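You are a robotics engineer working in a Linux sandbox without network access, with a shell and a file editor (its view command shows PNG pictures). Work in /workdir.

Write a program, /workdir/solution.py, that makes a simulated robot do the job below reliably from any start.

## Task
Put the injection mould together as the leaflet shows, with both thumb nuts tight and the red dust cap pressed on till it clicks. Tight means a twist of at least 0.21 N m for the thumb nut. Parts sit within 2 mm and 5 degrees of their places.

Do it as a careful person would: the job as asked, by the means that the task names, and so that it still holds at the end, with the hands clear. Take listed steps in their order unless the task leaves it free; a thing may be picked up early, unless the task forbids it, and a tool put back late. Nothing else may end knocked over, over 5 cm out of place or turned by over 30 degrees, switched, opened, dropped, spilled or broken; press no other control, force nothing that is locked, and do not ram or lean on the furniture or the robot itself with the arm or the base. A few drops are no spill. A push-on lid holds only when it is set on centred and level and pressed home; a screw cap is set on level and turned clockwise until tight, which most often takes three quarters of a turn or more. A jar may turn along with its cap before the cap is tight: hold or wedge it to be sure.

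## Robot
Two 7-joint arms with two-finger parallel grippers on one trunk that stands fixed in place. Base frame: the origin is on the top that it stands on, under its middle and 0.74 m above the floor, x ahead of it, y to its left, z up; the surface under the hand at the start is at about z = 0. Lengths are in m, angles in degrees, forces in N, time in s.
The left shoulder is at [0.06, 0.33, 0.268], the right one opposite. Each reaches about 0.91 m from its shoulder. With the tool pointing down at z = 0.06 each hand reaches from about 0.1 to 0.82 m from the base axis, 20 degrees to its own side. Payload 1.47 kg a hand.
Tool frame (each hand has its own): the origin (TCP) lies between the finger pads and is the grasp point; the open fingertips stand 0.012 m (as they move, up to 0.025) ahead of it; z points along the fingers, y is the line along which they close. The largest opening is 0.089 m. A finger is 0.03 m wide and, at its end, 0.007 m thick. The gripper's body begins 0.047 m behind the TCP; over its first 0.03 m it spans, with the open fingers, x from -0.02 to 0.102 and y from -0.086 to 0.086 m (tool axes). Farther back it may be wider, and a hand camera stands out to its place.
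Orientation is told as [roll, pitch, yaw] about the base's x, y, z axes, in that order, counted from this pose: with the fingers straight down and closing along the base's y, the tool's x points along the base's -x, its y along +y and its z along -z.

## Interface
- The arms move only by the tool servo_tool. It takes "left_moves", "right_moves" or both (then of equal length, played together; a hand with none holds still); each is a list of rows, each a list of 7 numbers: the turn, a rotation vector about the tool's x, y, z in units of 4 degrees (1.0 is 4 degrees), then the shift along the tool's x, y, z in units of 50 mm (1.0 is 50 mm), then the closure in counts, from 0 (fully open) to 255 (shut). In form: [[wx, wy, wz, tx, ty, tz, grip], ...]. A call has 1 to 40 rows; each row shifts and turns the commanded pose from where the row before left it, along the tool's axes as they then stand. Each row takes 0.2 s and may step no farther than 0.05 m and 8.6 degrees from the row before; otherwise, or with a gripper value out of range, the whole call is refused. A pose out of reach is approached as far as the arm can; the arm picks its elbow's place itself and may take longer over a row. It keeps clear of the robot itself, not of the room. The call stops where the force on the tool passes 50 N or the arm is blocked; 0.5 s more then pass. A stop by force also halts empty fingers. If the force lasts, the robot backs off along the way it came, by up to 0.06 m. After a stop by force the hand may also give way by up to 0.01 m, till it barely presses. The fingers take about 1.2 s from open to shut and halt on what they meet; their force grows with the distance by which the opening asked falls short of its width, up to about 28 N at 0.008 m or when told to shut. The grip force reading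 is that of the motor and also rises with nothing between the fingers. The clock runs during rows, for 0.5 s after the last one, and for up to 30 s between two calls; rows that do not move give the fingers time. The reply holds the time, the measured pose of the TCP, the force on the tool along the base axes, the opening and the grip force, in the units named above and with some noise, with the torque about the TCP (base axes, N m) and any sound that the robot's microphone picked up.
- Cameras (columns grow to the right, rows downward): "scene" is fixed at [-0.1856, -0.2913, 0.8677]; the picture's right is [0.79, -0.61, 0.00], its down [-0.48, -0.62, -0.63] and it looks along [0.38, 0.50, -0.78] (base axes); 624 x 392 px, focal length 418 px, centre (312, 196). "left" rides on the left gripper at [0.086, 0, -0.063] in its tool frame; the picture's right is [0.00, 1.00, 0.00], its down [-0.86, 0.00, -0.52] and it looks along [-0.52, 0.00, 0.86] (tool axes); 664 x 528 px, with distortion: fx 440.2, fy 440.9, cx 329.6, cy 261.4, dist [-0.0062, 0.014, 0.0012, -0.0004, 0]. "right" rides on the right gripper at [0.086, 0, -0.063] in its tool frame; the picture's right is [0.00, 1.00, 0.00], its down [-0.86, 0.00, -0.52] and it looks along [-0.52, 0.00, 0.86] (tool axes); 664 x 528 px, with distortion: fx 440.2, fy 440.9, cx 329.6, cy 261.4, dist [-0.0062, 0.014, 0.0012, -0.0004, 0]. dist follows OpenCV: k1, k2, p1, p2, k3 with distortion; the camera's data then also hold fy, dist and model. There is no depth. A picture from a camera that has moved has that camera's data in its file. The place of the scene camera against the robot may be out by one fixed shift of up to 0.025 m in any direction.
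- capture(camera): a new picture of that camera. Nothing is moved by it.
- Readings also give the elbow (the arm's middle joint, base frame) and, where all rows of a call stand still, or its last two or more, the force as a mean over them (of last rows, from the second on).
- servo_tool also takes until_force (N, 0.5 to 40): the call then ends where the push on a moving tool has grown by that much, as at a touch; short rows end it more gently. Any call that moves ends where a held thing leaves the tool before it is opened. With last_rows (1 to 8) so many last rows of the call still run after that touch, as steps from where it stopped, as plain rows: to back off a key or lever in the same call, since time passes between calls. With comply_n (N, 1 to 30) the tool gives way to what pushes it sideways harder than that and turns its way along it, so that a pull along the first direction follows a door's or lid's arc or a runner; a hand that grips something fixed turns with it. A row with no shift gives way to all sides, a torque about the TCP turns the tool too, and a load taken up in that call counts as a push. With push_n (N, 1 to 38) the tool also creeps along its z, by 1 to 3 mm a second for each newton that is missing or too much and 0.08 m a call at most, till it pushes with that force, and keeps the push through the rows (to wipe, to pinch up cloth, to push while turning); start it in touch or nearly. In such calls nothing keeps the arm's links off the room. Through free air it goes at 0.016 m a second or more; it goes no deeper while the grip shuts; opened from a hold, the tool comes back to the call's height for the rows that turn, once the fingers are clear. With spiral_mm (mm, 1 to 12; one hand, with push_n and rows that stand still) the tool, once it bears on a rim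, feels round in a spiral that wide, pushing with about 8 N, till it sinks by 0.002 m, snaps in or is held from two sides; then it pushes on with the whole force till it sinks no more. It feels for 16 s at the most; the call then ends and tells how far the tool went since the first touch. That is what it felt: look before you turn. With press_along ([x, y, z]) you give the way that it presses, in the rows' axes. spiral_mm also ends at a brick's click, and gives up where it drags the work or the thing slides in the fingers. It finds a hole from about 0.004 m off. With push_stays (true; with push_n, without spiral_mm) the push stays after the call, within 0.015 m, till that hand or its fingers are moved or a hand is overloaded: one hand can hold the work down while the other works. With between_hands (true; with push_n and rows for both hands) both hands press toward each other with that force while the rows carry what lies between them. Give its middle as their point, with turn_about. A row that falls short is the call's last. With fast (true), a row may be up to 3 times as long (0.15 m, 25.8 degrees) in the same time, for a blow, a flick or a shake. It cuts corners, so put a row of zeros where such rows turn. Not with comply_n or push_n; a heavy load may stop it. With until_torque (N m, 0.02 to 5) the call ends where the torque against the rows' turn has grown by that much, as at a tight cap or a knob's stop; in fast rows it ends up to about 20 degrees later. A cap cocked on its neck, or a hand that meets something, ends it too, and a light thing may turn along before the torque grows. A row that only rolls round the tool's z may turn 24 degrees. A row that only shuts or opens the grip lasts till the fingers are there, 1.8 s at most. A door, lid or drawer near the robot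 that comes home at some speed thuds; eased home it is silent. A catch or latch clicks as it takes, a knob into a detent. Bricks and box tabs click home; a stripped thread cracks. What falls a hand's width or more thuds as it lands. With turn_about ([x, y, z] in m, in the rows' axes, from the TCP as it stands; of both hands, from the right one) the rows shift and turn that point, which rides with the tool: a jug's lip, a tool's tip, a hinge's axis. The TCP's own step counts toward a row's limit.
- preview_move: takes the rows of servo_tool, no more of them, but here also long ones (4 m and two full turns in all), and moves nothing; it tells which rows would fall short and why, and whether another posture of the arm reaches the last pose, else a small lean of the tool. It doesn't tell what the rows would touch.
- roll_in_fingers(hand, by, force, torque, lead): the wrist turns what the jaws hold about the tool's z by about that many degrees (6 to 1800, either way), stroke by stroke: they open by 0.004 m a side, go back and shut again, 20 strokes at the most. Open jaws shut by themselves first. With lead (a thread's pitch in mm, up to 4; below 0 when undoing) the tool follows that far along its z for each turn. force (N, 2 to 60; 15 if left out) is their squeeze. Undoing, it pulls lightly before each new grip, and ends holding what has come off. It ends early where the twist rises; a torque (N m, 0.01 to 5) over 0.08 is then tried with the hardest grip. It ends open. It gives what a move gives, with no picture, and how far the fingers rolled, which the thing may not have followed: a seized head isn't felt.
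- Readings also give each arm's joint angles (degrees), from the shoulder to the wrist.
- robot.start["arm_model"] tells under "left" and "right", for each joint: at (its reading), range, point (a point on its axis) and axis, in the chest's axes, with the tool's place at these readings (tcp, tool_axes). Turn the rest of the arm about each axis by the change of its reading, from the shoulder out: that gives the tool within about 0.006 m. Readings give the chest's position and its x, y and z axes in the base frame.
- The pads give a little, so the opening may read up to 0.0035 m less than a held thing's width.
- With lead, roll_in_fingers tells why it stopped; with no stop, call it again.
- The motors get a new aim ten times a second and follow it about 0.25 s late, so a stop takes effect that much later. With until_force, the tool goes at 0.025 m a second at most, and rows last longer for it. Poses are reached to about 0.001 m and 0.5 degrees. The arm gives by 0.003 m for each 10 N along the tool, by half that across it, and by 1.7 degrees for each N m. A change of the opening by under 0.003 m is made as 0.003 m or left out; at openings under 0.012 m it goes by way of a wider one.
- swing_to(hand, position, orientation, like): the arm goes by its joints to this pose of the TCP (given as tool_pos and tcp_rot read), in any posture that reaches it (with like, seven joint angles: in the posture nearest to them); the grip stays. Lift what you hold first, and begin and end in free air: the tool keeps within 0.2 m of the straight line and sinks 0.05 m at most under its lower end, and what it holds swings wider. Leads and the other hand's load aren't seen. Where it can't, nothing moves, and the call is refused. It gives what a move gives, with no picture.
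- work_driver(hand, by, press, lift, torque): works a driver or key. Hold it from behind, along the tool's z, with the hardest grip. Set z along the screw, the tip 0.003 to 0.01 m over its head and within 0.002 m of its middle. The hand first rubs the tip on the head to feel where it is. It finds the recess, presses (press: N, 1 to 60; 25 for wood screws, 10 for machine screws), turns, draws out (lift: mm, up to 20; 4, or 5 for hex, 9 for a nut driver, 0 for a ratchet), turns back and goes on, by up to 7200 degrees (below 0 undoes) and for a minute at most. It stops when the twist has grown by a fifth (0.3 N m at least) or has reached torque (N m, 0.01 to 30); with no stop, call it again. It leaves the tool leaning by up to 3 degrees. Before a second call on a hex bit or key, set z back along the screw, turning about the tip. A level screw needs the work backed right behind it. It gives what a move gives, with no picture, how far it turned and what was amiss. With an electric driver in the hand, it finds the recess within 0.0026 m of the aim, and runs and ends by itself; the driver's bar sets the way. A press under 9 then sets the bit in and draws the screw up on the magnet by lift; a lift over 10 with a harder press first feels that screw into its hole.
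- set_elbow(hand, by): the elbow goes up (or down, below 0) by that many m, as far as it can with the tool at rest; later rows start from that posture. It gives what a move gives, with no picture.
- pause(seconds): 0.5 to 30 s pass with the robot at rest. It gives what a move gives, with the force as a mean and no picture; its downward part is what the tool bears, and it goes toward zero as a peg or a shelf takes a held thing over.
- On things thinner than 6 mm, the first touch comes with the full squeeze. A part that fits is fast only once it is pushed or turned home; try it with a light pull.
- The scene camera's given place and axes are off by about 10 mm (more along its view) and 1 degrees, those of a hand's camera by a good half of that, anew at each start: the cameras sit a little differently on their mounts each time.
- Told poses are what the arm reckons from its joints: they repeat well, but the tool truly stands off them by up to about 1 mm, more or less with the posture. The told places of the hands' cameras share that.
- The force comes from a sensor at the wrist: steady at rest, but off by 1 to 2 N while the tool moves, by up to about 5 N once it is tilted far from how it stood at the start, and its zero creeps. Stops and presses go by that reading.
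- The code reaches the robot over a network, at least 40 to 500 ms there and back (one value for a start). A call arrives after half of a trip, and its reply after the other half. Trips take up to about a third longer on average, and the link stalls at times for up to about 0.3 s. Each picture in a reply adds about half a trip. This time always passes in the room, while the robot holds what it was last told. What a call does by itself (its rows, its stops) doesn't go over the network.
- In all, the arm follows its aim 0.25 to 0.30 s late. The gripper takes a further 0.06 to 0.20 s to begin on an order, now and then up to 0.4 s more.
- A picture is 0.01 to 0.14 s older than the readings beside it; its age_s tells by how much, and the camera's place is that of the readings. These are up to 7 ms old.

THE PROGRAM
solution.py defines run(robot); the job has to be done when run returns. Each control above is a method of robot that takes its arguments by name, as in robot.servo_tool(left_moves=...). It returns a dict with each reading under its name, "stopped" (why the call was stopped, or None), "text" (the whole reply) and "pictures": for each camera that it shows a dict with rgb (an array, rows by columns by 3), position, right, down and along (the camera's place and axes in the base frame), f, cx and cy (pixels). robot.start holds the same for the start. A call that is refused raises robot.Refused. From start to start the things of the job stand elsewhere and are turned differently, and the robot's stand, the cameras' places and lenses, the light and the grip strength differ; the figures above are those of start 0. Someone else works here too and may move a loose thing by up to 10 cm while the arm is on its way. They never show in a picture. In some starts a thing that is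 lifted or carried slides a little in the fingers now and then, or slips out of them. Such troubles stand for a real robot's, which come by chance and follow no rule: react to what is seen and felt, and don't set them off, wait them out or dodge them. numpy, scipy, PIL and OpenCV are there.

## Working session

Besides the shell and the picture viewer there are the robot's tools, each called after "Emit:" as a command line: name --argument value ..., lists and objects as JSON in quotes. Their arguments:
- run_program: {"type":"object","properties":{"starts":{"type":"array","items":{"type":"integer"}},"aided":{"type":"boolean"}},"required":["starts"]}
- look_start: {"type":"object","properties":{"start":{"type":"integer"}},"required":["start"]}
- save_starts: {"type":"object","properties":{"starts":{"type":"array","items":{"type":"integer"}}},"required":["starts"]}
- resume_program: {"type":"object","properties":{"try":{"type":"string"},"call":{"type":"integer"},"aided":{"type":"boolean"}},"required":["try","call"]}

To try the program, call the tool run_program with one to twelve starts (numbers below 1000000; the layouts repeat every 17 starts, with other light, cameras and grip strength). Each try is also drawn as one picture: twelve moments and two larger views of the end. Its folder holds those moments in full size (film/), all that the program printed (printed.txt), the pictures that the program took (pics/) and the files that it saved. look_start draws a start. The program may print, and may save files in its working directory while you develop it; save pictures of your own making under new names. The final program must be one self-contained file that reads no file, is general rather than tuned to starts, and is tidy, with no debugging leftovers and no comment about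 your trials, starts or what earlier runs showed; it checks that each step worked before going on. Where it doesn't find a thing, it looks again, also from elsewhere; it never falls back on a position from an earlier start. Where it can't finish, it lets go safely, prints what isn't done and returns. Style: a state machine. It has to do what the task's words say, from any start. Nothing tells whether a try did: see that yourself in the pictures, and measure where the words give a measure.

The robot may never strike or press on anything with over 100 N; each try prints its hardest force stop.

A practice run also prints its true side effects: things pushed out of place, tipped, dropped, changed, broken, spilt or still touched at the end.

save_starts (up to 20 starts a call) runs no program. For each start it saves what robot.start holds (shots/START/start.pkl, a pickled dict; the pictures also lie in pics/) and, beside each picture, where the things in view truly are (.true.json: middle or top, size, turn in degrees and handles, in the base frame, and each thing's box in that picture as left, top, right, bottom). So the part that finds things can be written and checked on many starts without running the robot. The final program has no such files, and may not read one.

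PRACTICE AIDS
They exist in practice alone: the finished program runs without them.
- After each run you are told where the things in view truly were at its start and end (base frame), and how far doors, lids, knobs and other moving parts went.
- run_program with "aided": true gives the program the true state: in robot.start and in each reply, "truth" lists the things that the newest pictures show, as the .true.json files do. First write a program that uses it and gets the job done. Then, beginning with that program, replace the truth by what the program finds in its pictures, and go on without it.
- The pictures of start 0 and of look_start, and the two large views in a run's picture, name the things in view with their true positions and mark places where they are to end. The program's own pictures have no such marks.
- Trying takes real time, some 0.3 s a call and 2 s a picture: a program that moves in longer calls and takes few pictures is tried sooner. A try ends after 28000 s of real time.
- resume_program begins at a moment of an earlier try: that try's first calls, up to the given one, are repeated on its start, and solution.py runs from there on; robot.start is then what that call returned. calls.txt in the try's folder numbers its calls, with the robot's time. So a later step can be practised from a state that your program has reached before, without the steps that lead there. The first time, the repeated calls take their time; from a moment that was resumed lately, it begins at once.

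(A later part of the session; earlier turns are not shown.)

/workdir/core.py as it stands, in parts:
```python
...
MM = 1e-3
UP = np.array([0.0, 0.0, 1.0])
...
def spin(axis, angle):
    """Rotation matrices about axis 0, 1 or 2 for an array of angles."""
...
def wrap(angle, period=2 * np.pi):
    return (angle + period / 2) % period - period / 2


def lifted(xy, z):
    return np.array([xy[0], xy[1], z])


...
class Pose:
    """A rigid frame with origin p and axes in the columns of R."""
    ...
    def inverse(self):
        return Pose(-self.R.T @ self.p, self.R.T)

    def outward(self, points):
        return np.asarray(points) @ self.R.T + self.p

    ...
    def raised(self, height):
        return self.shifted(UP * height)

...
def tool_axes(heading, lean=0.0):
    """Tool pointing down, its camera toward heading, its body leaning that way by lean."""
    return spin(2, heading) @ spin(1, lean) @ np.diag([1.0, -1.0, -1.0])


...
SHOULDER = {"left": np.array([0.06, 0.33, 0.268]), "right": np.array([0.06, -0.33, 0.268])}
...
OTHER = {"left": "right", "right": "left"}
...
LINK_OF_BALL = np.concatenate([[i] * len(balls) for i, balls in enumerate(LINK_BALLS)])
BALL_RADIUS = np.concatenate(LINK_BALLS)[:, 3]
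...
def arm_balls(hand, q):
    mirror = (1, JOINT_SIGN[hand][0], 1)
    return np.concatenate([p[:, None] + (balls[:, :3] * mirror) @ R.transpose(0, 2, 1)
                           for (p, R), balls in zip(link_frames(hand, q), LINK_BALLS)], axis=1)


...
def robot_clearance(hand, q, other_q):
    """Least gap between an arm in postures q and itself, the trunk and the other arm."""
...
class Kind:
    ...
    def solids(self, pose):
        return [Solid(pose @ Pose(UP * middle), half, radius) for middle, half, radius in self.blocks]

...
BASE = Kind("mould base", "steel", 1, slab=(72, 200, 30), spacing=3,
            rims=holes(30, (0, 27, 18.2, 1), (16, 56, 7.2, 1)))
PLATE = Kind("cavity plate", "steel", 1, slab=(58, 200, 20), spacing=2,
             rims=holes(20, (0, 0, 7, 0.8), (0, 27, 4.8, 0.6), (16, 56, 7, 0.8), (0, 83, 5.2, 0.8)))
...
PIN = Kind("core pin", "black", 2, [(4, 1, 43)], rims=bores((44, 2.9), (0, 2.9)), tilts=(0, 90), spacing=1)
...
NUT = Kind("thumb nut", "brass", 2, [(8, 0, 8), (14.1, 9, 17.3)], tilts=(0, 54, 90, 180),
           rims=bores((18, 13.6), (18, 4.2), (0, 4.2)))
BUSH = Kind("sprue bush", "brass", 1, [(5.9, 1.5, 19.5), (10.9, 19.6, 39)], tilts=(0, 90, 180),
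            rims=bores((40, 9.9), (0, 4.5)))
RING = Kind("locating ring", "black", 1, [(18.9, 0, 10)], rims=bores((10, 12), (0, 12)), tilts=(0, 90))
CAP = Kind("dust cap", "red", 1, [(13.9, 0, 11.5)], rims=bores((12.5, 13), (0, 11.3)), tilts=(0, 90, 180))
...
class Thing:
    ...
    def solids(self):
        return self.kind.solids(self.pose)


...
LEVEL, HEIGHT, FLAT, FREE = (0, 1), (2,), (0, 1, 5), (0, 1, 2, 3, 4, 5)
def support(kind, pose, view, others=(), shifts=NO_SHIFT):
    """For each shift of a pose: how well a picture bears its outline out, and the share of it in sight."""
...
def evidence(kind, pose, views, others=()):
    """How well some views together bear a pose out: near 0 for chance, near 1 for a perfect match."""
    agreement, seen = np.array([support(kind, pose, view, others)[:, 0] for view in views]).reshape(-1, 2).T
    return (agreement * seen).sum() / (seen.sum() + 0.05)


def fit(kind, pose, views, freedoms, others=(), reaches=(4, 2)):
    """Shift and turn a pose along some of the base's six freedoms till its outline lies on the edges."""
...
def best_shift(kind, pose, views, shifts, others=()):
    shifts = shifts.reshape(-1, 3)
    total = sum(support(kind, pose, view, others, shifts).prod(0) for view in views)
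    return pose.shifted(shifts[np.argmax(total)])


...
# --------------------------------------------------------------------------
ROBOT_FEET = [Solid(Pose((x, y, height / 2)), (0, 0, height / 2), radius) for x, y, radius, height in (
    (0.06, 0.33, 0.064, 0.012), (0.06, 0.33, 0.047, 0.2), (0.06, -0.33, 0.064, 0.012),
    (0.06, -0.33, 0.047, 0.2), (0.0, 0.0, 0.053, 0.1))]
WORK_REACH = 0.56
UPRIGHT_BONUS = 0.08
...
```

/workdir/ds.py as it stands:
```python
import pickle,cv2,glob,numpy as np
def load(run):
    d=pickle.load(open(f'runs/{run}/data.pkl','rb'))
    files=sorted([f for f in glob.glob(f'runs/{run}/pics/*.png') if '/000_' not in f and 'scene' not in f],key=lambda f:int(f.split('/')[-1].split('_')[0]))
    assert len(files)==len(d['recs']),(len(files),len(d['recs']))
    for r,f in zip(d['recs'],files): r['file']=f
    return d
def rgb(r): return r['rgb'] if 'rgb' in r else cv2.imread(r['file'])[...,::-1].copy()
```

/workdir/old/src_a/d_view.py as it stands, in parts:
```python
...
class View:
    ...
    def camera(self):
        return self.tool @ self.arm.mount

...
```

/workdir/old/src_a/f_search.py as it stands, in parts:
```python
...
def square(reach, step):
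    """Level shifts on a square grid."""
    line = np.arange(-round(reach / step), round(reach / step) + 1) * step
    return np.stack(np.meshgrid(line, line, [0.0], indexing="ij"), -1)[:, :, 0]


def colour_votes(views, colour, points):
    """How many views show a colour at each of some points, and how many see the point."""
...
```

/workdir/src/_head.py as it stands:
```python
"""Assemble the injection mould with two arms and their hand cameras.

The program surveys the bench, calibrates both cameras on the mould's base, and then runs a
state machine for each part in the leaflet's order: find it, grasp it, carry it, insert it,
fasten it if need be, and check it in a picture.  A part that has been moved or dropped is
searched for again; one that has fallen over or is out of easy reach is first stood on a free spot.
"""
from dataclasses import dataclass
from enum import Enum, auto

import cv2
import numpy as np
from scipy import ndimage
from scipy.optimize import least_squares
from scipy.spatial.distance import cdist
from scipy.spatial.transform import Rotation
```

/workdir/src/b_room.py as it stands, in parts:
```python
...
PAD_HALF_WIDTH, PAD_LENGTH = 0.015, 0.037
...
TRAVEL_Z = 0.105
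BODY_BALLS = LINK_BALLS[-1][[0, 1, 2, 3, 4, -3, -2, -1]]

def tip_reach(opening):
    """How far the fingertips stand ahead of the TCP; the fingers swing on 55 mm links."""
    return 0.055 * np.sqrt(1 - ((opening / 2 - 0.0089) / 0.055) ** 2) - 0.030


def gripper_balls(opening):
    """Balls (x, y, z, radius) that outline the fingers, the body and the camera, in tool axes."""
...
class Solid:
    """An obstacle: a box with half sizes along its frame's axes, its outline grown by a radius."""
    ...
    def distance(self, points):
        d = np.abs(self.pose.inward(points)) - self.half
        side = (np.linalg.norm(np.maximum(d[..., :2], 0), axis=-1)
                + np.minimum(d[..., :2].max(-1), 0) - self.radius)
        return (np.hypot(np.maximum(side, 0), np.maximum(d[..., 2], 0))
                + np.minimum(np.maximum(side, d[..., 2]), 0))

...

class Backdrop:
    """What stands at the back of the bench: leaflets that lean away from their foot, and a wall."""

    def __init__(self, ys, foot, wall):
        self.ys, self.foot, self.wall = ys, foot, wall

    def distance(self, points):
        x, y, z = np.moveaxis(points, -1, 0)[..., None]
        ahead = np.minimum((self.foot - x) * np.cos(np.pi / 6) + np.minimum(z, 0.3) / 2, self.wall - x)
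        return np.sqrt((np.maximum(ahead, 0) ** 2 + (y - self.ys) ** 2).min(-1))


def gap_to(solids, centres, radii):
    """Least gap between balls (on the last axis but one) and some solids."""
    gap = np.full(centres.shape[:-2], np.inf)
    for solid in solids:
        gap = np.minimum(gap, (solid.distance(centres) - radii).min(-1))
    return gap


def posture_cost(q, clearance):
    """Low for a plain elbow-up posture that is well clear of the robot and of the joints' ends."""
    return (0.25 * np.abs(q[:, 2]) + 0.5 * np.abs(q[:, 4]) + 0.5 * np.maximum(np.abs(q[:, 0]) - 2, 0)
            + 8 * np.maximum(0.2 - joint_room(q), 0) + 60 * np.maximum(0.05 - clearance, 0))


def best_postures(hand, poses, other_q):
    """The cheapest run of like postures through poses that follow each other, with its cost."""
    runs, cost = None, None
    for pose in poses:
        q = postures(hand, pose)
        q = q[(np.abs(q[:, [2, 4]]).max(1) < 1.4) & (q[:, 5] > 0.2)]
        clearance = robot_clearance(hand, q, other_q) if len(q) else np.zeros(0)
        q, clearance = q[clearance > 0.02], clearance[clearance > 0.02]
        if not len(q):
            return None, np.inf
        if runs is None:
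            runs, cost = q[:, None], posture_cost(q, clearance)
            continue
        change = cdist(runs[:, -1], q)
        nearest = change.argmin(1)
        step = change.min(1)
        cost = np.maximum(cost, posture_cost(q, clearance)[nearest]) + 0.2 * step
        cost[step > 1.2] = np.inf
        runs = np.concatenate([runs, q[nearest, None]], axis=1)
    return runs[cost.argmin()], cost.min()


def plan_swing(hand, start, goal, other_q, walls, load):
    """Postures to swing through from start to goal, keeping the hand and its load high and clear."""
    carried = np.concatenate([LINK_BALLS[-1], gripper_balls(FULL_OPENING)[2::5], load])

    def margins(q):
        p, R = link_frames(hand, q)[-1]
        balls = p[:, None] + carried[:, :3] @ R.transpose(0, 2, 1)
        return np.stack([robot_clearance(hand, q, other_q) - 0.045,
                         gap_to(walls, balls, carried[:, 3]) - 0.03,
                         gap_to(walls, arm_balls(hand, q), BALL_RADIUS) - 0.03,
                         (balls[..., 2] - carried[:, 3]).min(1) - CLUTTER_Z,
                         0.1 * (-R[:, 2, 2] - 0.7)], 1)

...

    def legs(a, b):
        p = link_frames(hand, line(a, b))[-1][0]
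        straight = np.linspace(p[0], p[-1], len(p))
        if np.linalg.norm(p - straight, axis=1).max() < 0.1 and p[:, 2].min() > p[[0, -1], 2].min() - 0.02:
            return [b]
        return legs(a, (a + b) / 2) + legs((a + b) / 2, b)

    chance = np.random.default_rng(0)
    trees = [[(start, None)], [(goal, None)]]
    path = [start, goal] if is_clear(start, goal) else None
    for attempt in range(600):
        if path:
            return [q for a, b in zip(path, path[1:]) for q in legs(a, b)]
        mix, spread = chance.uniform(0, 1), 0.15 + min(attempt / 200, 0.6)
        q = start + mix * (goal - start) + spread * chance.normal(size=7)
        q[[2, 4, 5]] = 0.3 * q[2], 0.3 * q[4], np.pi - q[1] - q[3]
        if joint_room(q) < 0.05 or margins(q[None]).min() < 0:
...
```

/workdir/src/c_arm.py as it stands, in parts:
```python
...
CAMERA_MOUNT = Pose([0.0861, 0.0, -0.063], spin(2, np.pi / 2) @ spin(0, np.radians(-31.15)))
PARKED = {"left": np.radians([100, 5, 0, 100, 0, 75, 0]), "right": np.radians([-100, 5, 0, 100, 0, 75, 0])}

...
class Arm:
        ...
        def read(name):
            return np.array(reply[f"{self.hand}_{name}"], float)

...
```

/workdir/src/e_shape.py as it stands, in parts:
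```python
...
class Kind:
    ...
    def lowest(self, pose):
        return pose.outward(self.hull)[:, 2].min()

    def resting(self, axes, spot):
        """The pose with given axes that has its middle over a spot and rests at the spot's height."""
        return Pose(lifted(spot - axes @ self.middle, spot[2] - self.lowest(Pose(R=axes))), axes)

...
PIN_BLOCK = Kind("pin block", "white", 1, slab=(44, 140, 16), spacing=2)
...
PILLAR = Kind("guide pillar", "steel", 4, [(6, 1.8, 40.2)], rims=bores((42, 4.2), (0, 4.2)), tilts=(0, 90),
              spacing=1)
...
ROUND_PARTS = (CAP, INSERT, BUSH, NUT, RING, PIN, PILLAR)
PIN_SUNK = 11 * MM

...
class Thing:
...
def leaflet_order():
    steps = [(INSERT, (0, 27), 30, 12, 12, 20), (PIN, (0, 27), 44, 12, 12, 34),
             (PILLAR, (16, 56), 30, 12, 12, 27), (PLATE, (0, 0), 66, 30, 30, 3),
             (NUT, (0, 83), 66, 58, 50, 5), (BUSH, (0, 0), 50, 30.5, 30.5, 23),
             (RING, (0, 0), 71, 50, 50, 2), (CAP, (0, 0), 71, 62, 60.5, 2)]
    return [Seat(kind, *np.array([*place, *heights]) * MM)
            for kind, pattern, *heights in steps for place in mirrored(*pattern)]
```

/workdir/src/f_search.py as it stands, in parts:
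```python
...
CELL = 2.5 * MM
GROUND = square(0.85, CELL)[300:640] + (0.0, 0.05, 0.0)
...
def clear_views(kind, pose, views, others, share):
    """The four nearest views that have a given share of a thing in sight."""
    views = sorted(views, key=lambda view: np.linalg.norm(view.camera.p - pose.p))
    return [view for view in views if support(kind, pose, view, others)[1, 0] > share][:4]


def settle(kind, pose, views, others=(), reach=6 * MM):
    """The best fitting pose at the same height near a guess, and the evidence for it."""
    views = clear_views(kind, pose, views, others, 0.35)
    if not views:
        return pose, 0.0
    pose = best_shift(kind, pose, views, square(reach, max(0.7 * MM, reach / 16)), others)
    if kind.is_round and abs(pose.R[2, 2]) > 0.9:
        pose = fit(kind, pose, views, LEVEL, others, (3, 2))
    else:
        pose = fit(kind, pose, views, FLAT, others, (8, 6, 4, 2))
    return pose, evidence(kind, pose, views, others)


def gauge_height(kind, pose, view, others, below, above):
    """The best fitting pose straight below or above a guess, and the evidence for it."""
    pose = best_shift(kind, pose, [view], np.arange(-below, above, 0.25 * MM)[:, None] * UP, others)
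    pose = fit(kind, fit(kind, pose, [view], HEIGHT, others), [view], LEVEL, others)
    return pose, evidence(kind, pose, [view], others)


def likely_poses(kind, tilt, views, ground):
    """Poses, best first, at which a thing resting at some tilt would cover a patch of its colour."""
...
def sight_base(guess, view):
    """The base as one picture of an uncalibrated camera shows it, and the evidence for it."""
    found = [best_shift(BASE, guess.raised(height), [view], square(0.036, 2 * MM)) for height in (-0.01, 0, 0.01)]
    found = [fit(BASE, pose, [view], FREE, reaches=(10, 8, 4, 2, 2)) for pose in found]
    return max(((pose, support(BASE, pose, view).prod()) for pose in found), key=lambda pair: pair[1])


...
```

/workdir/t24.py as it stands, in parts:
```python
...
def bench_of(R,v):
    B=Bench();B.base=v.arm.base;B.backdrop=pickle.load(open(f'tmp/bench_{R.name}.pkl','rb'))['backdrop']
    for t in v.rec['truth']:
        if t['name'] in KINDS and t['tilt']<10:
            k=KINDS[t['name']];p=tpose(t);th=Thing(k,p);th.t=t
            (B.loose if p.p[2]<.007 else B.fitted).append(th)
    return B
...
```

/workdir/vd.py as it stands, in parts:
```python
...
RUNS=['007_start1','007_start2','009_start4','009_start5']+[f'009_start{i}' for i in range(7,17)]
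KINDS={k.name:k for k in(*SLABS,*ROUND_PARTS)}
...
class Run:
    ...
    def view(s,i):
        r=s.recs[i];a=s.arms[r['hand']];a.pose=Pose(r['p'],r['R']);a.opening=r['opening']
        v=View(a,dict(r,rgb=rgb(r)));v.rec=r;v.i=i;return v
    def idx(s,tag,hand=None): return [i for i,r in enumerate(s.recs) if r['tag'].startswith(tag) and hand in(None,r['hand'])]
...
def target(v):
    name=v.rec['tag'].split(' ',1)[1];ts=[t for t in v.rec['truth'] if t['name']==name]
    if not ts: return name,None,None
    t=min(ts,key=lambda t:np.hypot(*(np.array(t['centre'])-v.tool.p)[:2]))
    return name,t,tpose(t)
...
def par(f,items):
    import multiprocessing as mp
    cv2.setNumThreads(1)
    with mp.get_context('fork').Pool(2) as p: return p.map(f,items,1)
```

```bash
cd /workdir && cat > t26.py <<'E'
from vd import *
from t24 import bench_of
def gauge(kind,pose,view,others,below,above):
    pose=best_shift(kind,pose,[view],np.arange(-below,above,0.25*MM)[:,None]*UP,others)
    if kind.is_round: pose=fit(kind,fit(kind,pose,[view],HEIGHT,others),[view],LEVEL,others)
    else: pose=fit(kind,pose,[view],(0,1,2,5),others,(10,8,6,4,2))
    return pose,evidence(kind,pose,[view],others)
def one(n):
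    R=Run(n);out=[];rng=np.random.default_rng(1)
    for i in R.idx('near'):
        v=R.view(i);name,t,tp=target(v)
        if t is None or t['tilt']>10: continue
        if np.linalg.norm((tp.p-v.tool.p)[:2])>.03: continue
        B=bench_of(R,v);th=[x for x in B.loose+B.fitted if x.t is t][0]
        k=th.kind;tp=Pose(np.array(t['centre'])-k.middle,tp.R)
        # in-hand pose from the gripped view
        j=max(x for x in R.idx('gripped') if x<i);vg=R.view(j);_,tg,pg=target(vg);Bg=bench_of(R,vg);thg=[x for x in Bg.loose+Bg.fitted if x.t is tg][0]
        pg=Pose(lifted(pg.p+rng.normal(size=3)*.0005,.005 if k is PIN else 0),pg.R)
        pg=fit(k,pg,[vg],LEVEL if k.is_round else FLAT,Bg.solids(thg),(6,4,2) if k.is_round else (10,8,6,4,2));evg=evidence(k,pg,[vg],Bg.solids(thg))
        g=v.tool@vg.tool.inverse()@pg
        p,ev=gauge(k,g,v,B.solids(th),.010,.002)
        pl=[x for x in B.fitted if x.kind is PLATE and x is not th]
        tb=Pose(R.base);gb=Pose(R.base+lifted(rng.normal(size=2)*.0006,0))
        if k in(NUT,BUSH,RING,CAP):
            sk=PLATE;gb=gb.raised(.03);oth=B.solids(pl[0] if pl else None)
        else: sk=BASE;oth=B.solids()
        fb=fit(sk,gb,[v],FLAT,oth,(8,6,4,2));evb=evidence(sk,fb,[v],oth)
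        T=lambda e:(v.tool.R.T@lifted(e,0))[:2]*1e3
        true=tp.p-R.base
        out.append((n,i,name,T(p.p-fb.p-true),T(p.p-v.arm.base.p-true),T(fb.p-R.base),(p.p-tp.p)[2]*1e3,evg,ev,evb,support(sk,fb,v,oth)[1,0],np.degrees(fb.heading),np.degrees(wrap(p.heading-tp.heading,np.pi))))
    return out
if __name__=='__main__':
    r=sum(par(one,RUNS),[])
    for k in KINDS:
        x=[a for a in r if a[2]==k]
        if not x: continue
        c=lambda j:np.array([a[j] for a in x])
        print(k,len(x));
        for j,nm in((3,'refit'),(4,'calib'),(5,'base'),(6,'z'),(11,'base yaw'),(12,'yaw')): print('   ',nm,'mean',c(j).mean(0).round(2),'sd',c(j).std(0).round(2),'max',np.abs(c(j)).max(0).round(2))
        print('    ev grip %.2f %.2f near %.2f %.2f base %.2f %.2f seen %.2f'%(c(7).min(),np.median(c(7)),c(8).min(),np.median(c(8)),c(9).min(),np.median(c(9)),c(10).min()))
E
python3 t26.py
```

```text
cavity plate 14
    refit mean [-0.29  0.56] sd [0.35 0.44] max [0.71 1.28]
    calib mean [-0.4  -0.15] sd [0.29 0.34] max [1.05 0.78]
    base mean [-0.05 -0.52] sd [0.03 0.17] max [0.07 0.57]
    z mean -0.33 sd 0.26 max 0.88
    base yaw mean 0.0 sd 0.0 max 0.0
    yaw mean -0.08 sd 0.21 max 0.46
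    ev grip 0.70 0.77 near 0.65 0.72 base 0.00 0.00 seen 0.00
dust cap 14
    refit mean [-0.24  0.19] sd [0.61 0.83] max [1.51 2.5 ]
    calib mean [-0.14 -0.04] sd [0.5  0.44] max [1.33 1.  ]
    base mean [-0.01  0.01] sd [0.54 0.6 ] max [1.05 1.69]
    z mean -0.17 sd 0.49 max 0.8
    base yaw mean 0.08 sd 0.15 max 0.34
    yaw mean -1.11 sd 3.57 max 13.9
    ev grip 0.65 0.83 near 0.72 0.82 base 0.30 0.74 seen 0.31
core insert 28
    refit mean [-0.14 -0.01] sd [0.37 0.32] max [0.84 0.64]
    calib mean [-0.17 -0.06] sd [0.44 0.36] max [0.95 0.69]
    base mean [ 0.08 -0.03] sd [0.36 0.38] max [0.84 0.97]
    z mean -0.08 sd 0.3 max 0.66
    base yaw mean 0.05 sd 0.24 max 0.83
    yaw mean -0.27 sd 1.61 max 7.0
    ev grip 0.69 0.75 near 0.62 0.73 base 0.75 0.81 seen 0.32
sprue bush 14
    refit mean [ 0.5  -0.26] sd [0.71 0.33] max [1.95 0.77]
    calib mean [ 0.53 -0.21] sd [0.51 0.31] max [1.59 0.58]
    base mean [0.02 0.3 ] sd [0.64 0.38] max [1.26 0.83]
    z mean -0.1 sd 0.53 max 1.55
    base yaw mean 0.1 sd 0.13 max 0.29
    yaw mean 0.29 sd 1.65 max 6.1
    ev grip 0.50 0.73 near 0.59 0.70 base 0.70 0.74 seen 0.35
thumb nut 27
    refit mean [-0.1  -0.11] sd [0.63 0.47] max [1.28 0.96]
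    calib mean [-0.12 -0.07] sd [0.48 0.39] max [1.02 0.99]
    base mean [0.03 0.05] sd [0.51 0.61] max [0.92 1.49]
    z mean -0.1 sd 0.3 max 0.62
    base yaw mean 0.07 sd 0.18 max 0.37
    yaw mean 0.05 sd 0.36 max 0.9
    ev grip 0.60 0.69 near 0.58 0.68 base 0.61 0.75 seen 0.23
locating ring 14
    refit mean [-0.08 -0.13] sd [0.63 0.55] max [1.21 1.15]
    calib mean [ 0.01 -0.04] sd [0.54 0.37] max [1.13 0.65]
    base mean [-0.02  0.23] sd [0.52 0.52] max [1.15 1.38]
    z mean -0.03 sd 0.26 max 0.48
    base yaw mean 0.13 sd 0.24 max 0.87
    yaw mean 0.98 sd 3.1 max 12.1
    ev grip 0.64 0.83 near 0.71 0.81 base 0.69 0.74 seen 0.33
core pin 28
    refit mean [ 0.24 -0.06] sd [0.76 0.41] max [1.64 0.91]
    calib mean [ 0.07 -0.07] sd [0.73 0.5 ] max [1.94 1.04]
    base mean [-0.02 -0.  ] sd [0.37 0.44] max [1.02 1.01]
    z mean 0.06 sd 0.51 max 1.28
    base yaw mean 0.06 sd 0.2 max 0.43
    yaw mean 1.02 sd 5.57 max 29.89
    ev grip 0.30 0.55 near 0.50 0.63 base 0.83 0.85 seen 0.35
guide pillar 55
    refit mean [-0.2  -0.05] sd [0.43 0.51] max [1.46 1.48]
    calib mean [-0.17 -0.09] sd [0.42 0.39] max [0.95 1.03]
    base mean [0.1  0.05] sd [0.41 0.48] max [1.04 1.14]
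    z mean -0.07 sd 0.33 max 0.73
    base yaw mean 0.1 sd 0.27 max 0.94
    yaw mean -0.23 sd 1.9 max 13.3
    ev grip 0.43 0.56 near 0.42 0.62 base 0.73 0.81 seen 0.26
```

```bash
cd /workdir && python3 - <<'E'
import re
def sub(f,a,b):
    s=open(f).read();assert s.count(a)==1,(f,a,s.count(a));open(f,'w').write(s.replace(a,b))
# room
sub('src/b_room.py','''def posture_cost(q, clearance):''','''def at_travel_height(tool, balls):
    """A tool pose raised, if need be, till all that it carries passes over the things on the bench."""
    return tool.raised(max(TRAVEL_Z - (tool.outward(balls[:, :3])[:, 2] - balls[:, 3]).min(), 0))


def arm_clearance(hand, q, other_q, backdrop):
    """Least gap, for postures q, to the robot and, but for the gripper, to the backdrop and the parts."""
    links = (LINK_OF_BALL >= 2) & (LINK_OF_BALL < 6)
    balls, radii = arm_balls(hand, q)[:, links], BALL_RADIUS[links]
    return np.minimum.reduce([robot_clearance(hand, q, other_q), gap_to([backdrop], balls, radii),
                              (balls[..., 2] - radii).min(1) - 0.05])


def posture_cost(q, clearance):''')
sub('src/b_room.py','def best_postures(hand, poses, other_q):\n    """The cheapest run of like postures through poses that follow each other, with its cost."""',
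 'def best_posture(hand, poses, other_q, backdrop):\n    """The first of the cheapest run of like postures through poses that follow each other, and the cost."""')
sub('src/b_room.py','clearance = robot_clearance(hand, q, other_q) if len(q)','clearance = arm_clearance(hand, q, other_q, backdrop) if len(q)')
sub('src/b_room.py','return runs[cost.argmin()], cost.min()','return runs[cost.argmin(), 0], cost.min()')
sub('src/b_room.py','def plan_swing(hand, start, goal, other_q, walls, load):','def plan_swing(hand, start, goal, other_q, backdrop, load):')
sub('src/b_room.py','''        return np.stack([robot_clearance(hand, q, other_q) - 0.045,
                         gap_to(walls, balls, carried[:, 3]) - 0.03,
                         gap_to(walls, arm_balls(hand, q), BALL_RADIUS) - 0.03,
''','''        return np.stack([arm_clearance(hand, q, other_q, backdrop) - 0.045,
                         gap_to([backdrop], balls, carried[:, 3]) - 0.03,
                         gap_to(ROBOT_FEET, balls, carried[:, 3]) - 0.015,
''')
sub('src/b_room.py','''    chance = np.random.default_rng(0)
''','')
s=open('src/b_room.py').read().replace('chance.','CHANCE.').replace('BODY_BALLS = LINK','CHANCE = np.random.default_rng(0)\nBODY_BALLS = LINK');open('src/b_room.py','w').write(s)
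feet='''ROBOT_FEET = [Solid(Pose((x, y, height / 2)), (0, 0, height / 2), radius) for x, y, radius, height in (
    (0.06, 0.33, 0.064, 0.012), (0.06, 0.33, 0.047, 0.2), (0.06, -0.33, 0.064, 0.012),
    (0.06, -0.33, 0.047, 0.2), (0.0, 0.0, 0.053, 0.1))]
'''
sub('src/b_room.py','class Backdrop:',feet+'\n\nclass Backdrop:')
# search
sub('src/f_search.py','clear_views(kind, pose, views, others, 0.35)','clear_views(kind, pose, views, others, 0.25)')
sub('src/f_search.py','''def gauge_height(kind, pose, view, others, below, above):
    """The best fitting pose straight below or above a guess, and the evidence for it."""
    pose = best_shift(kind, pose, [view], np.arange(-below, above, 0.25 * MM)[:, None] * UP, others)
    pose = fit(kind, fit(kind, pose, [view], HEIGHT, others), [view], LEVEL, others)
    return pose, evidence(kind, pose, [view], others)
''','''def gauge_height(kind, pose, views, others, below, above):
    """The best fitting pose straight below or above a guess, and the evidence for it."""
    pose = best_shift(kind, pose, views, np.arange(-below, above, 0.25 * MM)[:, None] * UP, others)
    if kind.is_round:
        pose = fit(kind, fit(kind, pose, views, HEIGHT, others), views, LEVEL, others)
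    else:
        pose = fit(kind, pose, views, FLAT + HEIGHT, others, (10, 8, 6, 4, 2))
    return pose, evidence(kind, pose, views, others)
''')
sub('src/e_shape.py','''PIN_SUNK = 11 * MM''','''EITHER_END_UP = (PIN, PILLAR, RING)
PIN_SUNK = 11 * MM''')
sub('src/e_shape.py','''    def resting(self, axes, spot):''','''    def end_for_end(self, pose):
        return pose @ Pose(2 * self.middle, spin(0, np.pi))

    def resting(self, axes, spot):''')
E
cat > src/g_bench.py <<'E'
# --------------------------------------------------------------------------
# What is known about the bench
# --------------------------------------------------------------------------
WORK_REACH = 0.56
UPRIGHT_BONUS = 0.08
SEATED_WITHIN = 3.5 * MM


def least_evidence(kind):
    """Bright steel mirrors the bench, so a pillar's outline is fainter than the others."""
    return 0.42 if kind is PILLAR else 0.52 if kind.is_round else 0.62


class Bench:
    def __init__(self):
        self.base = None
        self.loose, self.fitted = [], {}
        self.front = 0.0
        self.backdrop = Backdrop(GROUND[0, ::4, 1], foot=0.44, wall=0.6)

    @property
    def things(self):
        return [*self.loose, *self.fitted.values()]

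    def missing(self, kind):
        return kind.count - sum(thing.kind is kind for thing in self.things)

    def is_home(self, seat):
        return seat in self.fitted and np.isclose(self.fitted[seat].pose.p[2], seat.home)

    def seat_part(self, seat, height):
        self.fitted[seat] = Thing(seat.kind, seat.pose(self.base, height))

    def forget(self, thing):
        self.loose = [other for other in self.loose if other is not thing]
        self.fitted = {seat: other for seat, other in self.fitted.items() if other is not thing}

    def solids(self, without=None):
        """Everything that stands on the bench, but for one thing."""
        solids = ROBOT_FEET + BASE.solids(self.base)
        for side in (-1, 1):
            stud, tab, nipple = (self.base @ Pose(np.array(place) * MM) for place in (
                (0, side * 83, 48), (0, side * 110, 5), (46, side * 64, 15)))
            solids += [Solid(stud, (0, 0, 0.018), 0.004), Solid(tab, (0.012, 0.011, 0.005)),
                       Solid(nipple, (0.011, 0.006, 0.006))]
        return solids + [solid for thing in self.things if thing is not without for solid in thing.solids]

    def slabs(self):
        return [thing for thing in [Thing(BASE, self.base)] + self.things if not thing.kind.is_round]

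    def level_under(self, thing):
        """The height of the flat top on which a thing would rest."""
        return max([0.0] + [slab.pose.p[2] + slab.kind.height for slab in self.slabs() if thing.kind.is_round
                            and slab.solids[0].distance(lifted(thing.middle, slab.middle[2])) < 0])

    def free_spots(self):
        """Roomy spots on the bench that both hands reach with ease, the best first."""
        middle = lifted((self.base.p[0] + 0.04, 0), 0)
        spots = (square(0.3, 0.025) + middle).reshape(-1, 3)
        room = gap_to(self.solids() + [self.backdrop], spots[:, None], 0.0)
        to_robot = cdist(spots[:, :2], [solid.pose.p[:2] for solid in ROBOT_FEET]).min(1)
        cost = np.linalg.norm(spots - middle, axis=1) + 6 * np.maximum(0.09 - room, 0)
        return spots[[i for i in cost.argsort() if room[i] > 0.045 and to_robot[i] > 0.22 and spots[i, 0] > 0.15]]

    def find_base(self, views):
        for guess in likely_poses(BASE, 0.0, views, GROUND)[:6]:
            for view in clear_views(BASE, guess, views, (), 0.7):
                pose, score = sight_base(guess, view)
                if score > 0.5:
                    self.base = Pose(lifted(pose.p, 0), spin(2, wrap(pose.heading, np.pi)))
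                    return

    def map_edges(self, views):
        """Find where the bare bench ends toward the robot and toward the back."""
        bare = ndimage.binary_opening(colour_votes(views, "bench", GROUND)[0] > 0, np.ones((3, 3)))
        bare |= gap_to(self.solids(), GROUND[..., None, :], 0.0) < 0.012
        patches = ndimage.label(bare)[0]
        bare = patches == np.bincount(patches[bare]).argmax()
        wide = ndimage.maximum_filter(ndimage.minimum_filter(~bare, 37), 37)
        foot = np.where(wide & (GROUND[..., 0] > 0.4), GROUND[..., 0], GROUND[-1, 0, 0]).min(0)
        self.backdrop = Backdrop(GROUND[0, ::4, 1], ndimage.minimum_filter1d(foot, 5)[::4], foot.max())
        self.front = GROUND[np.argmax(bare.mean(1) > 0.3), 0, 0]

    def has_room_for(self, thing, others):
        middle = thing.middle
        return (gap_to(others, middle[None], 0.0) > 0.003 and abs(middle[1] - self.base.p[1]) < WORK_REACH
                and middle[0] > self.front + 0.01
                and (not thing.kind.is_round or self.backdrop.distance(middle) > 0.008))

    def sightings(self, kind, tilt, level, views, ground, without=None):
        """Pairs of evidence and thing for a kind that rests at some tilt and height."""
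        others = self.solids(without)
        sunk = PIN_SUNK if kind is PIN and np.isclose(level, PIN_BLOCK.height) and not tilt else 0.0
        things = [Thing(kind, guess) for guess in likely_poses(kind, tilt, views, ground + UP * (level - sunk))]
        things = (thing for thing in things
                  if abs(self.level_under(thing) - level) < MM and self.has_room_for(thing, others))
        found = []
        for thing in islice(things, 50 if kind.is_round else 6):
            ends = [thing.pose, kind.end_for_end(thing.pose)][:2 if np.isclose(tilt, np.pi / 2) else 1]
            thing.pose, score = max((settle(kind, end, views, others) for end in ends), key=lambda pair: pair[1])
            found.append((score - (UPRIGHT_BONUS if tilt else 0.0), thing))
        return found

    def accept(self, found):
        """Add the best borne out of some sightings for as long as things of their kind are missing."""
        for score, thing in sorted(found, key=lambda pair: -pair[0]):
            if (self.missing(thing.kind) and score > least_evidence(thing.kind)
                    and self.has_room_for(thing, self.solids())):
                self.loose.append(thing)

    def find_standing(self, kind, views):
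        """Look for things where they normally stand: on the bench, and the pins in their block."""
        self.accept(self.sightings(kind, 0.0, PIN_BLOCK.height if kind is PIN else 0.0, views, GROUND))

    def find_anywhere(self, kind, views):
        """Look for things in every way that they can rest, on the bench and on what has a flat top."""
        grounds = [(0.0, GROUND)] + [(slab.pose.p[2] + slab.kind.height, square(0.12, CELL) + lifted(slab.pose.p, 0))
                                     for slab in self.slabs() if kind.is_round]
        self.accept([found for level, ground in grounds for tilt in kind.tilts
                     for found in self.sightings(kind, tilt, level, views, ground)])

    def find_in_seat(self, seat, views):
        """Look for a part in a seat; one that has not gone down into it counts as loose."""
        kind, guess, others = seat.kind, seat.pose(self.base, seat.home), self.solids()
        views = clear_views(kind, guess, views, others, 0.25)
        if views:
            pose, score = gauge_height(kind, guess, views, others, 2 * MM, seat.entry - seat.home + 2 * MM)
            if score > least_evidence(kind) and np.linalg.norm((pose.p - guess.p)[:2]) < SEATED_WITHIN:
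                if pose.p[2] < seat.rest + SEATED_WITHIN:
                    self.seat_part(seat, seat.rest)
                else:
                    self.loose.append(Thing(kind, pose))

    def refresh(self, thing, view):
        """Measure a thing again from close by, in whichever way it rests, or forget it if it is not there."""
        kind, level = thing.kind, self.level_under(thing)
        pose, score = settle(kind, thing.pose, [view], self.solids(thing), 8 * MM)
        found = [(score + 0.02 - (UPRIGHT_BONUS if pose.tilt > 0.2 else 0.0), Thing(kind, pose))]
        if kind.is_round:
            ground = square(0.03, CELL) + lifted(thing.middle, 0)
            found += [pair for tilt in kind.tilts for pair in self.sightings(kind, tilt, level, [view], ground, thing)]
        score, best = max(found, key=lambda pair: pair[0])
        if score > least_evidence(kind):
            thing.pose = best.pose
        else:
            self.forget(thing)

    def forget_gone(self, things, views, share):
        """Forget those of some things whose place is in sight by a given share and plainly empty."""
        for thing in things:
            others = self.solids(thing)
            near = [view for view in clear_views(thing.kind, thing.pose, views, others, share)
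                    if np.linalg.norm(view.camera.p - thing.middle) < 0.4]
            if near and settle(thing.kind, thing.pose, near, others, 3 * MM)[1] < 0.6 * least_evidence(thing.kind):
                self.forget(thing)
E
cat > src/h_plan.py <<'E'
# --------------------------------------------------------------------------
# Choosing grasps and placements
# --------------------------------------------------------------------------
HANDS = ("left", "right")
HEADINGS = np.radians(range(0, 360, 15))
CROSSWISE = np.radians([90, -90])
LEANS = np.radians([0, 12, -12, 20, -20, 26, 32, -28, -58, -64])
SPARE_WIDTH = 0.013
TIP_ROOM = 1.5 * MM
DETOUR_COST = 3.0


@dataclass(eq=False)
class Hold:
    """How a part is held: its pose in the tool's frame, the width between the jaws, the tool's lean
    for putting it down, and its seat, or None if it has to be stood on the bench first."""
    kind: Kind
    pose: Pose
    width: float
    lean: float
    seat: Seat

    @property
    def balls(self):
        points = self.pose.outward(self.kind.hull[::len(self.kind.hull) // 40])
        return np.column_stack([points, np.full(len(points), 2 * MM)])


@dataclass(eq=False)
class Reach:
    """A tool pose for a hand, with the posture in free air from which it is reached, and how awkward it is."""
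    hand: str
    tool: Pose
    posture: np.ndarray
    cost: float


def choose_hold(kind, pose, axes, turn, level, seat):
    """The hold with given tool axes whose pads cover the part best while the fingertips stay clear of
    the level that it rests on, and of its seat or the bench once the tool has leaned by a further turn."""
    width, low, high = kind.grips[-1] if seat else max(kind.grips)
    reach, in_tool = tip_reach(width), axes.T @ pose.R
    lean = np.arctan2(-axes[2, 0], -axes[2, 2]) + turn
    end_axes = tool_axes(0.0, lean)
    feet = square(0.05, MM).reshape(-1, 3)[:, (0, 2, 1)] + (0, 0, reach)
    x, _, z = (feet[:, None] + np.linspace(low, high, 9)[:, None] * in_tool[:, 2]).T
    depth = np.minimum.reduce([PAD_HALF_WIDTH - np.abs(x), reach - z, z - reach + PAD_LENGTH])
    cover = np.clip(depth, 0, 8 * MM).mean(0) - 0.02 * np.abs(x.mean(0))
    corners = np.array([(PAD_HALF_WIDTH, 0, reach), (-PAD_HALF_WIDTH, 0, reach)]) - feet[:, None]
    end_level = kind.lowest(Pose(R=end_axes @ in_tool)) + (seat.tip if seat else TIP_ROOM)
    cover[(corners @ axes[2]).min(1) < level + TIP_ROOM - pose.p[2] - 1e-6] = 0
    cover[(corners @ end_axes[2]).min(1) < end_level - 1e-6] = 0
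    return Hold(kind, Pose(feet[cover.argmax()], in_tool), width, lean, seat) if cover.max() > 0 else None


def ways_to_hold(thing, level, seat):
    """Holds that bring a thing into its seat or stand it upright, each with the tool poses that give it."""
    kind = thing.kind
    is_lying = abs(thing.pose.R[2, 2]) < 0.95
    for pose in [thing.pose, kind.end_for_end(thing.pose)][:2 if is_lying and kind in EITHER_END_UP else 1]:
        axis = pose.R[:, 2]
        if is_lying:
            groups = [[np.arctan2(axis[1], axis[0]) + back] for back in (0, np.pi)]
        else:
            groups = [HEADINGS if kind.is_round else pose.heading + CROSSWISE]
        for headings in groups:
            tilt = np.arctan2(axis @ spin(2, headings[0])[:, 0], axis[2])
            if axis[2] < -0.95:
                options = [(turn, None) for turn in CROSSWISE]
            else:
                options = [(-tilt, None)] if is_lying else [(0.0, seat), (0.0, None)]
            for (turn, goal), lean in product(options, LEANS):
                if LEANS.min() - 0.02 < lean + turn < LEANS.max() + 0.02:
                    axes = tool_axes(headings, lean)
                    hold = choose_hold(kind, pose, axes[0], turn, level, goal)
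                    if hold:
                        yield hold, [Pose(pose.p - R @ hold.pose.p, R) for R in axes]


class Planner:
    def __init__(self, bench):
        self.bench = bench
        self.failed = []

    def reach(self, hand, poses, cost=0.0):
        """The way to the last of some tool poses from the first, in free air; None if there is none."""
        posture, strain = best_posture(hand, poses, PARKED[OTHER[hand]], self.bench.backdrop)
        tool = poses[-1]
        cost += strain + 0.3 * np.linalg.norm(tool.p - SHOULDER[hand]) + sum(
            other.hand == hand and np.linalg.norm(other.tool.p - tool.p) < 0.03
            and np.trace(other.tool.R.T @ tool.R) > 2.6 for other in self.failed)
        return Reach(hand, tool, posture, cost) if np.isfinite(cost) else None

    def cheapest(self, options):
        """The best reach, with its tag, out of options (cost so far, hand, tool poses, tag)."""
        best = None, None
        for cost, hand, poses, tag in sorted(options, key=lambda option: option[0]):
            if not np.isfinite(cost) or best[0] and cost + 0.2 > best[0].cost:
                break
            reach = self.reach(hand, poses, cost)
            if reach and (not best[0] or reach.cost < best[0].cost):
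                best = reach, tag
        return best

    def crowding(self, tool, opening, solids, own=()):
        """A cost for how near the gripper comes to solids, and its body to the bench and the part itself."""
        balls = gripper_balls(opening)
        centres, radii, body = tool.outward(balls[:, :3]), balls[:, 3], slice(-len(BODY_BALLS), None)
        gaps = np.array([*(gap_to([solid], centres, radii) for solid in solids
                           if np.linalg.norm(solid.pose.p - tool.p) < 0.35),
                         gap_to([self.bench.backdrop], centres, radii) - 4 * MM,
                         gap_to(own, centres[body], radii[body]), (centres[body, 2] - radii[body]).min()])
        return 150 * np.maximum(6 * MM - gaps, 0).sum() if gaps.min() > -2 * MM else np.inf

    def placement(self, hand, hold):
        """The best way for a hand to bring what it holds to rest in its seat or on a free spot."""
        bench, kind, solids = self.bench, hold.kind, self.bench.solids()
        spots = [hold.seat.pose(bench.base, hold.seat.rest).p] if hold.seat else bench.free_spots()[:40:4]
        headings = CROSSWISE if hold.seat and not kind.is_round else HEADINGS[::1 if hold.seat else 2]
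        for spot in spots:
            options = []
            for heading in headings:
                axes = tool_axes(bench.base.heading + heading, hold.lean)
                part = kind.resting(axes @ hold.pose.R, spot)
                if hold.seat or gap_to(solids + [bench.backdrop], part.outward(kind.hull), 0.0) > 0.01:
                    tool = part @ hold.pose.inverse()
                    over = at_travel_height(tool, np.concatenate([gripper_balls(hold.width), hold.balls]))
                    cost = self.crowding(tool, hold.width + SPARE_WIDTH, solids, kind.solids(part))
                    options.append((cost + 0.1 * abs(np.cos(heading)), hand, [over, tool], None))
            best = self.cheapest(options)[0]
            if best:
                return best
        return None

    def grasp(self, things, seat):
        """The best way to pick up one of some things and get it toward a seat: reach, thing and hold."""
        options = []
        for thing in things:
            solids = self.bench.solids(thing)
            for hold, tools in ways_to_hold(thing, self.bench.level_under(thing), seat):
                cost = np.arccos(min(-tools[0].R[2, 2], 1)) / np.radians(25) + (0.0 if hold.seat else DETOUR_COST)
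                options.append((cost, thing, solids, hold, tools))
        best = None, None
        for cost, thing, solids, hold, tools in sorted(options, key=lambda option: option[0]):
            if best[0] and cost + 0.6 > best[0].cost:
                break
            opening = hold.width + SPARE_WIDTH
            ways = [(cost + self.crowding(tool, opening, solids, thing.solids),
                     [at_travel_height(tool @ Pose(-0.04 * UP), gripper_balls(opening)), tool]) for tool in tools]
            for hand in HANDS:
                reach = self.cheapest((cost, hand, poses, None) for cost, poses in ways)[0]
                placement = reach and self.placement(hand, hold)
                if placement:
                    reach.cost += 0.5 * placement.cost
                    if not best[0] or reach.cost < best[0].cost:
                        best = reach, thing, hold
        return best if best[0] else None
E
sed -i 's/^from enum import Enum, auto/from enum import Enum, auto\nfrom itertools import islice, product/' src/_head.py
sed -i 's/PARKED = {/PARKED = {/' src/c_arm.py
sh build.sh && cat > t27.py <<'E'
from vd import *
def loadbench(n):
    d=pickle.load(open(f'tmp/bench_{n}.pkl','rb'));B=Bench();B.base=d['base'];B.backdrop=d['backdrop'];B.loose=[Thing(KINDS[k],p) for k,p in d['loose'] if p.p[0]>0];return B
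def desc(r): 
    R=r.tool.R;return f"{r.hand[0]} hd {np.degrees(np.arctan2(R[0,1],-R[1,1])):.0f} lean {np.degrees(np.arctan2(-R[2,0],-R[2,2])):.0f} c {r.cost:.2f}"
def one(n):
    B=loadbench(n);P=Planner(B);out=[n]
    for seat in leaflet_order():
        t0=time.time();things=[t for t in B.loose if t.kind is seat.kind]
        g=P.grasp(things,seat) if things else None
        if g:
            r,th,h=g;B.forget(th);pl=P.placement(r.hand,h)
            out.append(f"  {seat.kind.name:14} {th.middle[:2]*1e3} {desc(r)} -> {desc(pl)} {'' if h.seat else 'SHIFT'} held {h.pose.p*1e3} {time.time()-t0:.1f}s")
        else: out.append(f'  {seat.kind.name} NONE {len(things)}')
        B.seat_part(seat,seat.home)
    return '\n'.join(out)
if __name__=='__main__':
    print('\n'.join(par(one,sys.argv[1:] or RUNS)))
E
time python3 t27.py 009_start9 009_start14
```

```text
009_start9
  core insert    [429.19 212.37] l hd 60 lean -0 c 0.63 -> l hd -90 lean -0 c 0.85  held [ 0.    0.   44.89] 0.8s
  core insert    [374.34  25.77] r hd 135 lean -0 c 0.64 -> r hd -90 lean -0 c 0.84  held [ 0.    0.   44.89] 0.6s
  core pin       [ 209.59 -351.54] r hd 0 lean 26 c 1.57 -> r hd 45 lean 26 c 0.72  held [27.    0.   56.78] 3.1s
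  core pin       [ 191.44 -390.79] r hd -30 lean 26 c 1.59 -> r hd 75 lean 26 c 0.80  held [27.    0.   56.78] 2.1s
  guide pillar   [460.19  75.6 ] l hd 90 lean -0 c 0.59 -> l hd 75 lean -0 c 0.76  held [ 0.    0.   51.92] 0.5s
  guide pillar   [ 437.76 -147.47] r hd 150 lean -0 c 0.58 -> r hd -75 lean -0 c 0.75  held [ 0.    0.   51.92] 0.5s
  guide pillar   [320.57  38.93] l hd 75 lean -0 c 0.65 -> l hd -75 lean -0 c 0.89  held [ 0.    0.   51.92] 0.5s
  guide pillar NONE 0
  cavity plate   [ 158.13 -150.18] l hd -71 lean -0 c 0.37 -> l hd 90 lean -0 c 0.28  held [ 0.   0.  24.2] 0.1s
  thumb nut      [ 396.12 -431.75] r hd 105 lean -0 c 0.30 -> r hd 90 lean -0 c 0.16  held [ 0.    0.   29.75] 0.3s
  thumb nut      [ 387.09 -496.52] r hd 75 lean -0 c 0.40 -> r hd -90 lean -0 c 0.36  held [ 0.    0.   29.75] 0.5s
  sprue bush     [ 371.76 -238.01] r hd 15 lean -0 c 0.51 -> r hd 90 lean -0 c 0.61  held [ 0.    0.   47.96] 0.4s
  locating ring  [ 553.34 -367.97] r hd 135 lean -0 c 0.57 -> r hd 90 lean -0 c 0.67  held [ 0.    0.   26.08] 0.5s
  dust cap       [ 321.38 -361.41] r hd 75 lean -0 c 0.51 -> r hd 90 lean -0 c 0.23  held [ 0.    0.   26.77] 0.4s
009_start14
  core insert    [287.27  29.09] l hd 15 lean -0 c 0.64 -> l hd 90 lean -0 c 0.86  held [ 0.    0.   44.89] 2.0s
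  core insert    [158.53 -77.24] l hd -75 lean 12 c 1.40 -> l hd 90 lean 12 c 1.42  held [13.    0.   45.89] 2.6s
  core pin       [  80.08 -477.96] r hd -90 lean 26 c 1.57 -> r hd 45 lean 26 c 0.74  held [27.    0.   56.78] 2.6s
  core pin       [ 102.26 -439.93] r hd -75 lean 32 c 1.79 -> r hd 30 lean 32 c 0.67  held [32.    0.   54.78] 1.5s
  guide pillar   [297.54 116.22] l hd 0 lean -0 c 0.58 -> l hd 75 lean -0 c 0.77  held [ 0.    0.   51.92] 0.5s
  guide pillar   [ 314.27 -154.02] r hd 15 lean 12 c 1.41 -> r hd 75 lean 12 c 1.39  held [14.    0.   52.92] 6.9s
  guide pillar   [402.96 -74.37] l hd 180 lean -0 c 0.67 -> l hd -75 lean -0 c 0.90  held [ 0.    0.   51.92] 1.0s
  guide pillar   [286.4  199.47] r hd 60 lean 20 c 1.75 -> r hd 30 lean 20 c 1.39  held [20.    0.   51.92] 3.3s
  cavity plate   [ 349.91 -294.05] l hd -93 lean -0 c 0.52 -> l hd 90 lean -0 c 0.50  held [ 0.   0.  24.2] 0.1s
  thumb nut      [ 269.85 -571.72] r hd -165 lean -0 c 0.39 -> r hd -90 lean -0 c 0.33  held [ 0.    0.   29.75] 0.6s
  thumb nut      [ 283.97 -503.89] r hd -60 lean 12 c 1.30 -> r hd 0 lean 12 c 1.01  held [11.    0.   30.75] 1.1s
  sprue bush     [ 160.61 -579.96] r hd -75 lean 12 c 1.23 -> r hd 60 lean 12 c 1.07  held [13.    0.   48.96] 0.9s
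  locating ring  [ 426.88 -408.94] r hd 120 lean -0 c 1.34 -> r hd 90 lean -0 c 2.23  held [ 0.    0.   26.08] 1.0s
  dust cap       [ 334.16 -631.39] r hd 75 lean -0 c 1.02 -> r hd 90 lean -0 c 1.60  held [ 0.    0.   26.77] 0.5s
real	0m25.807s
user	0m32.642s
sys	0m0.240s
```

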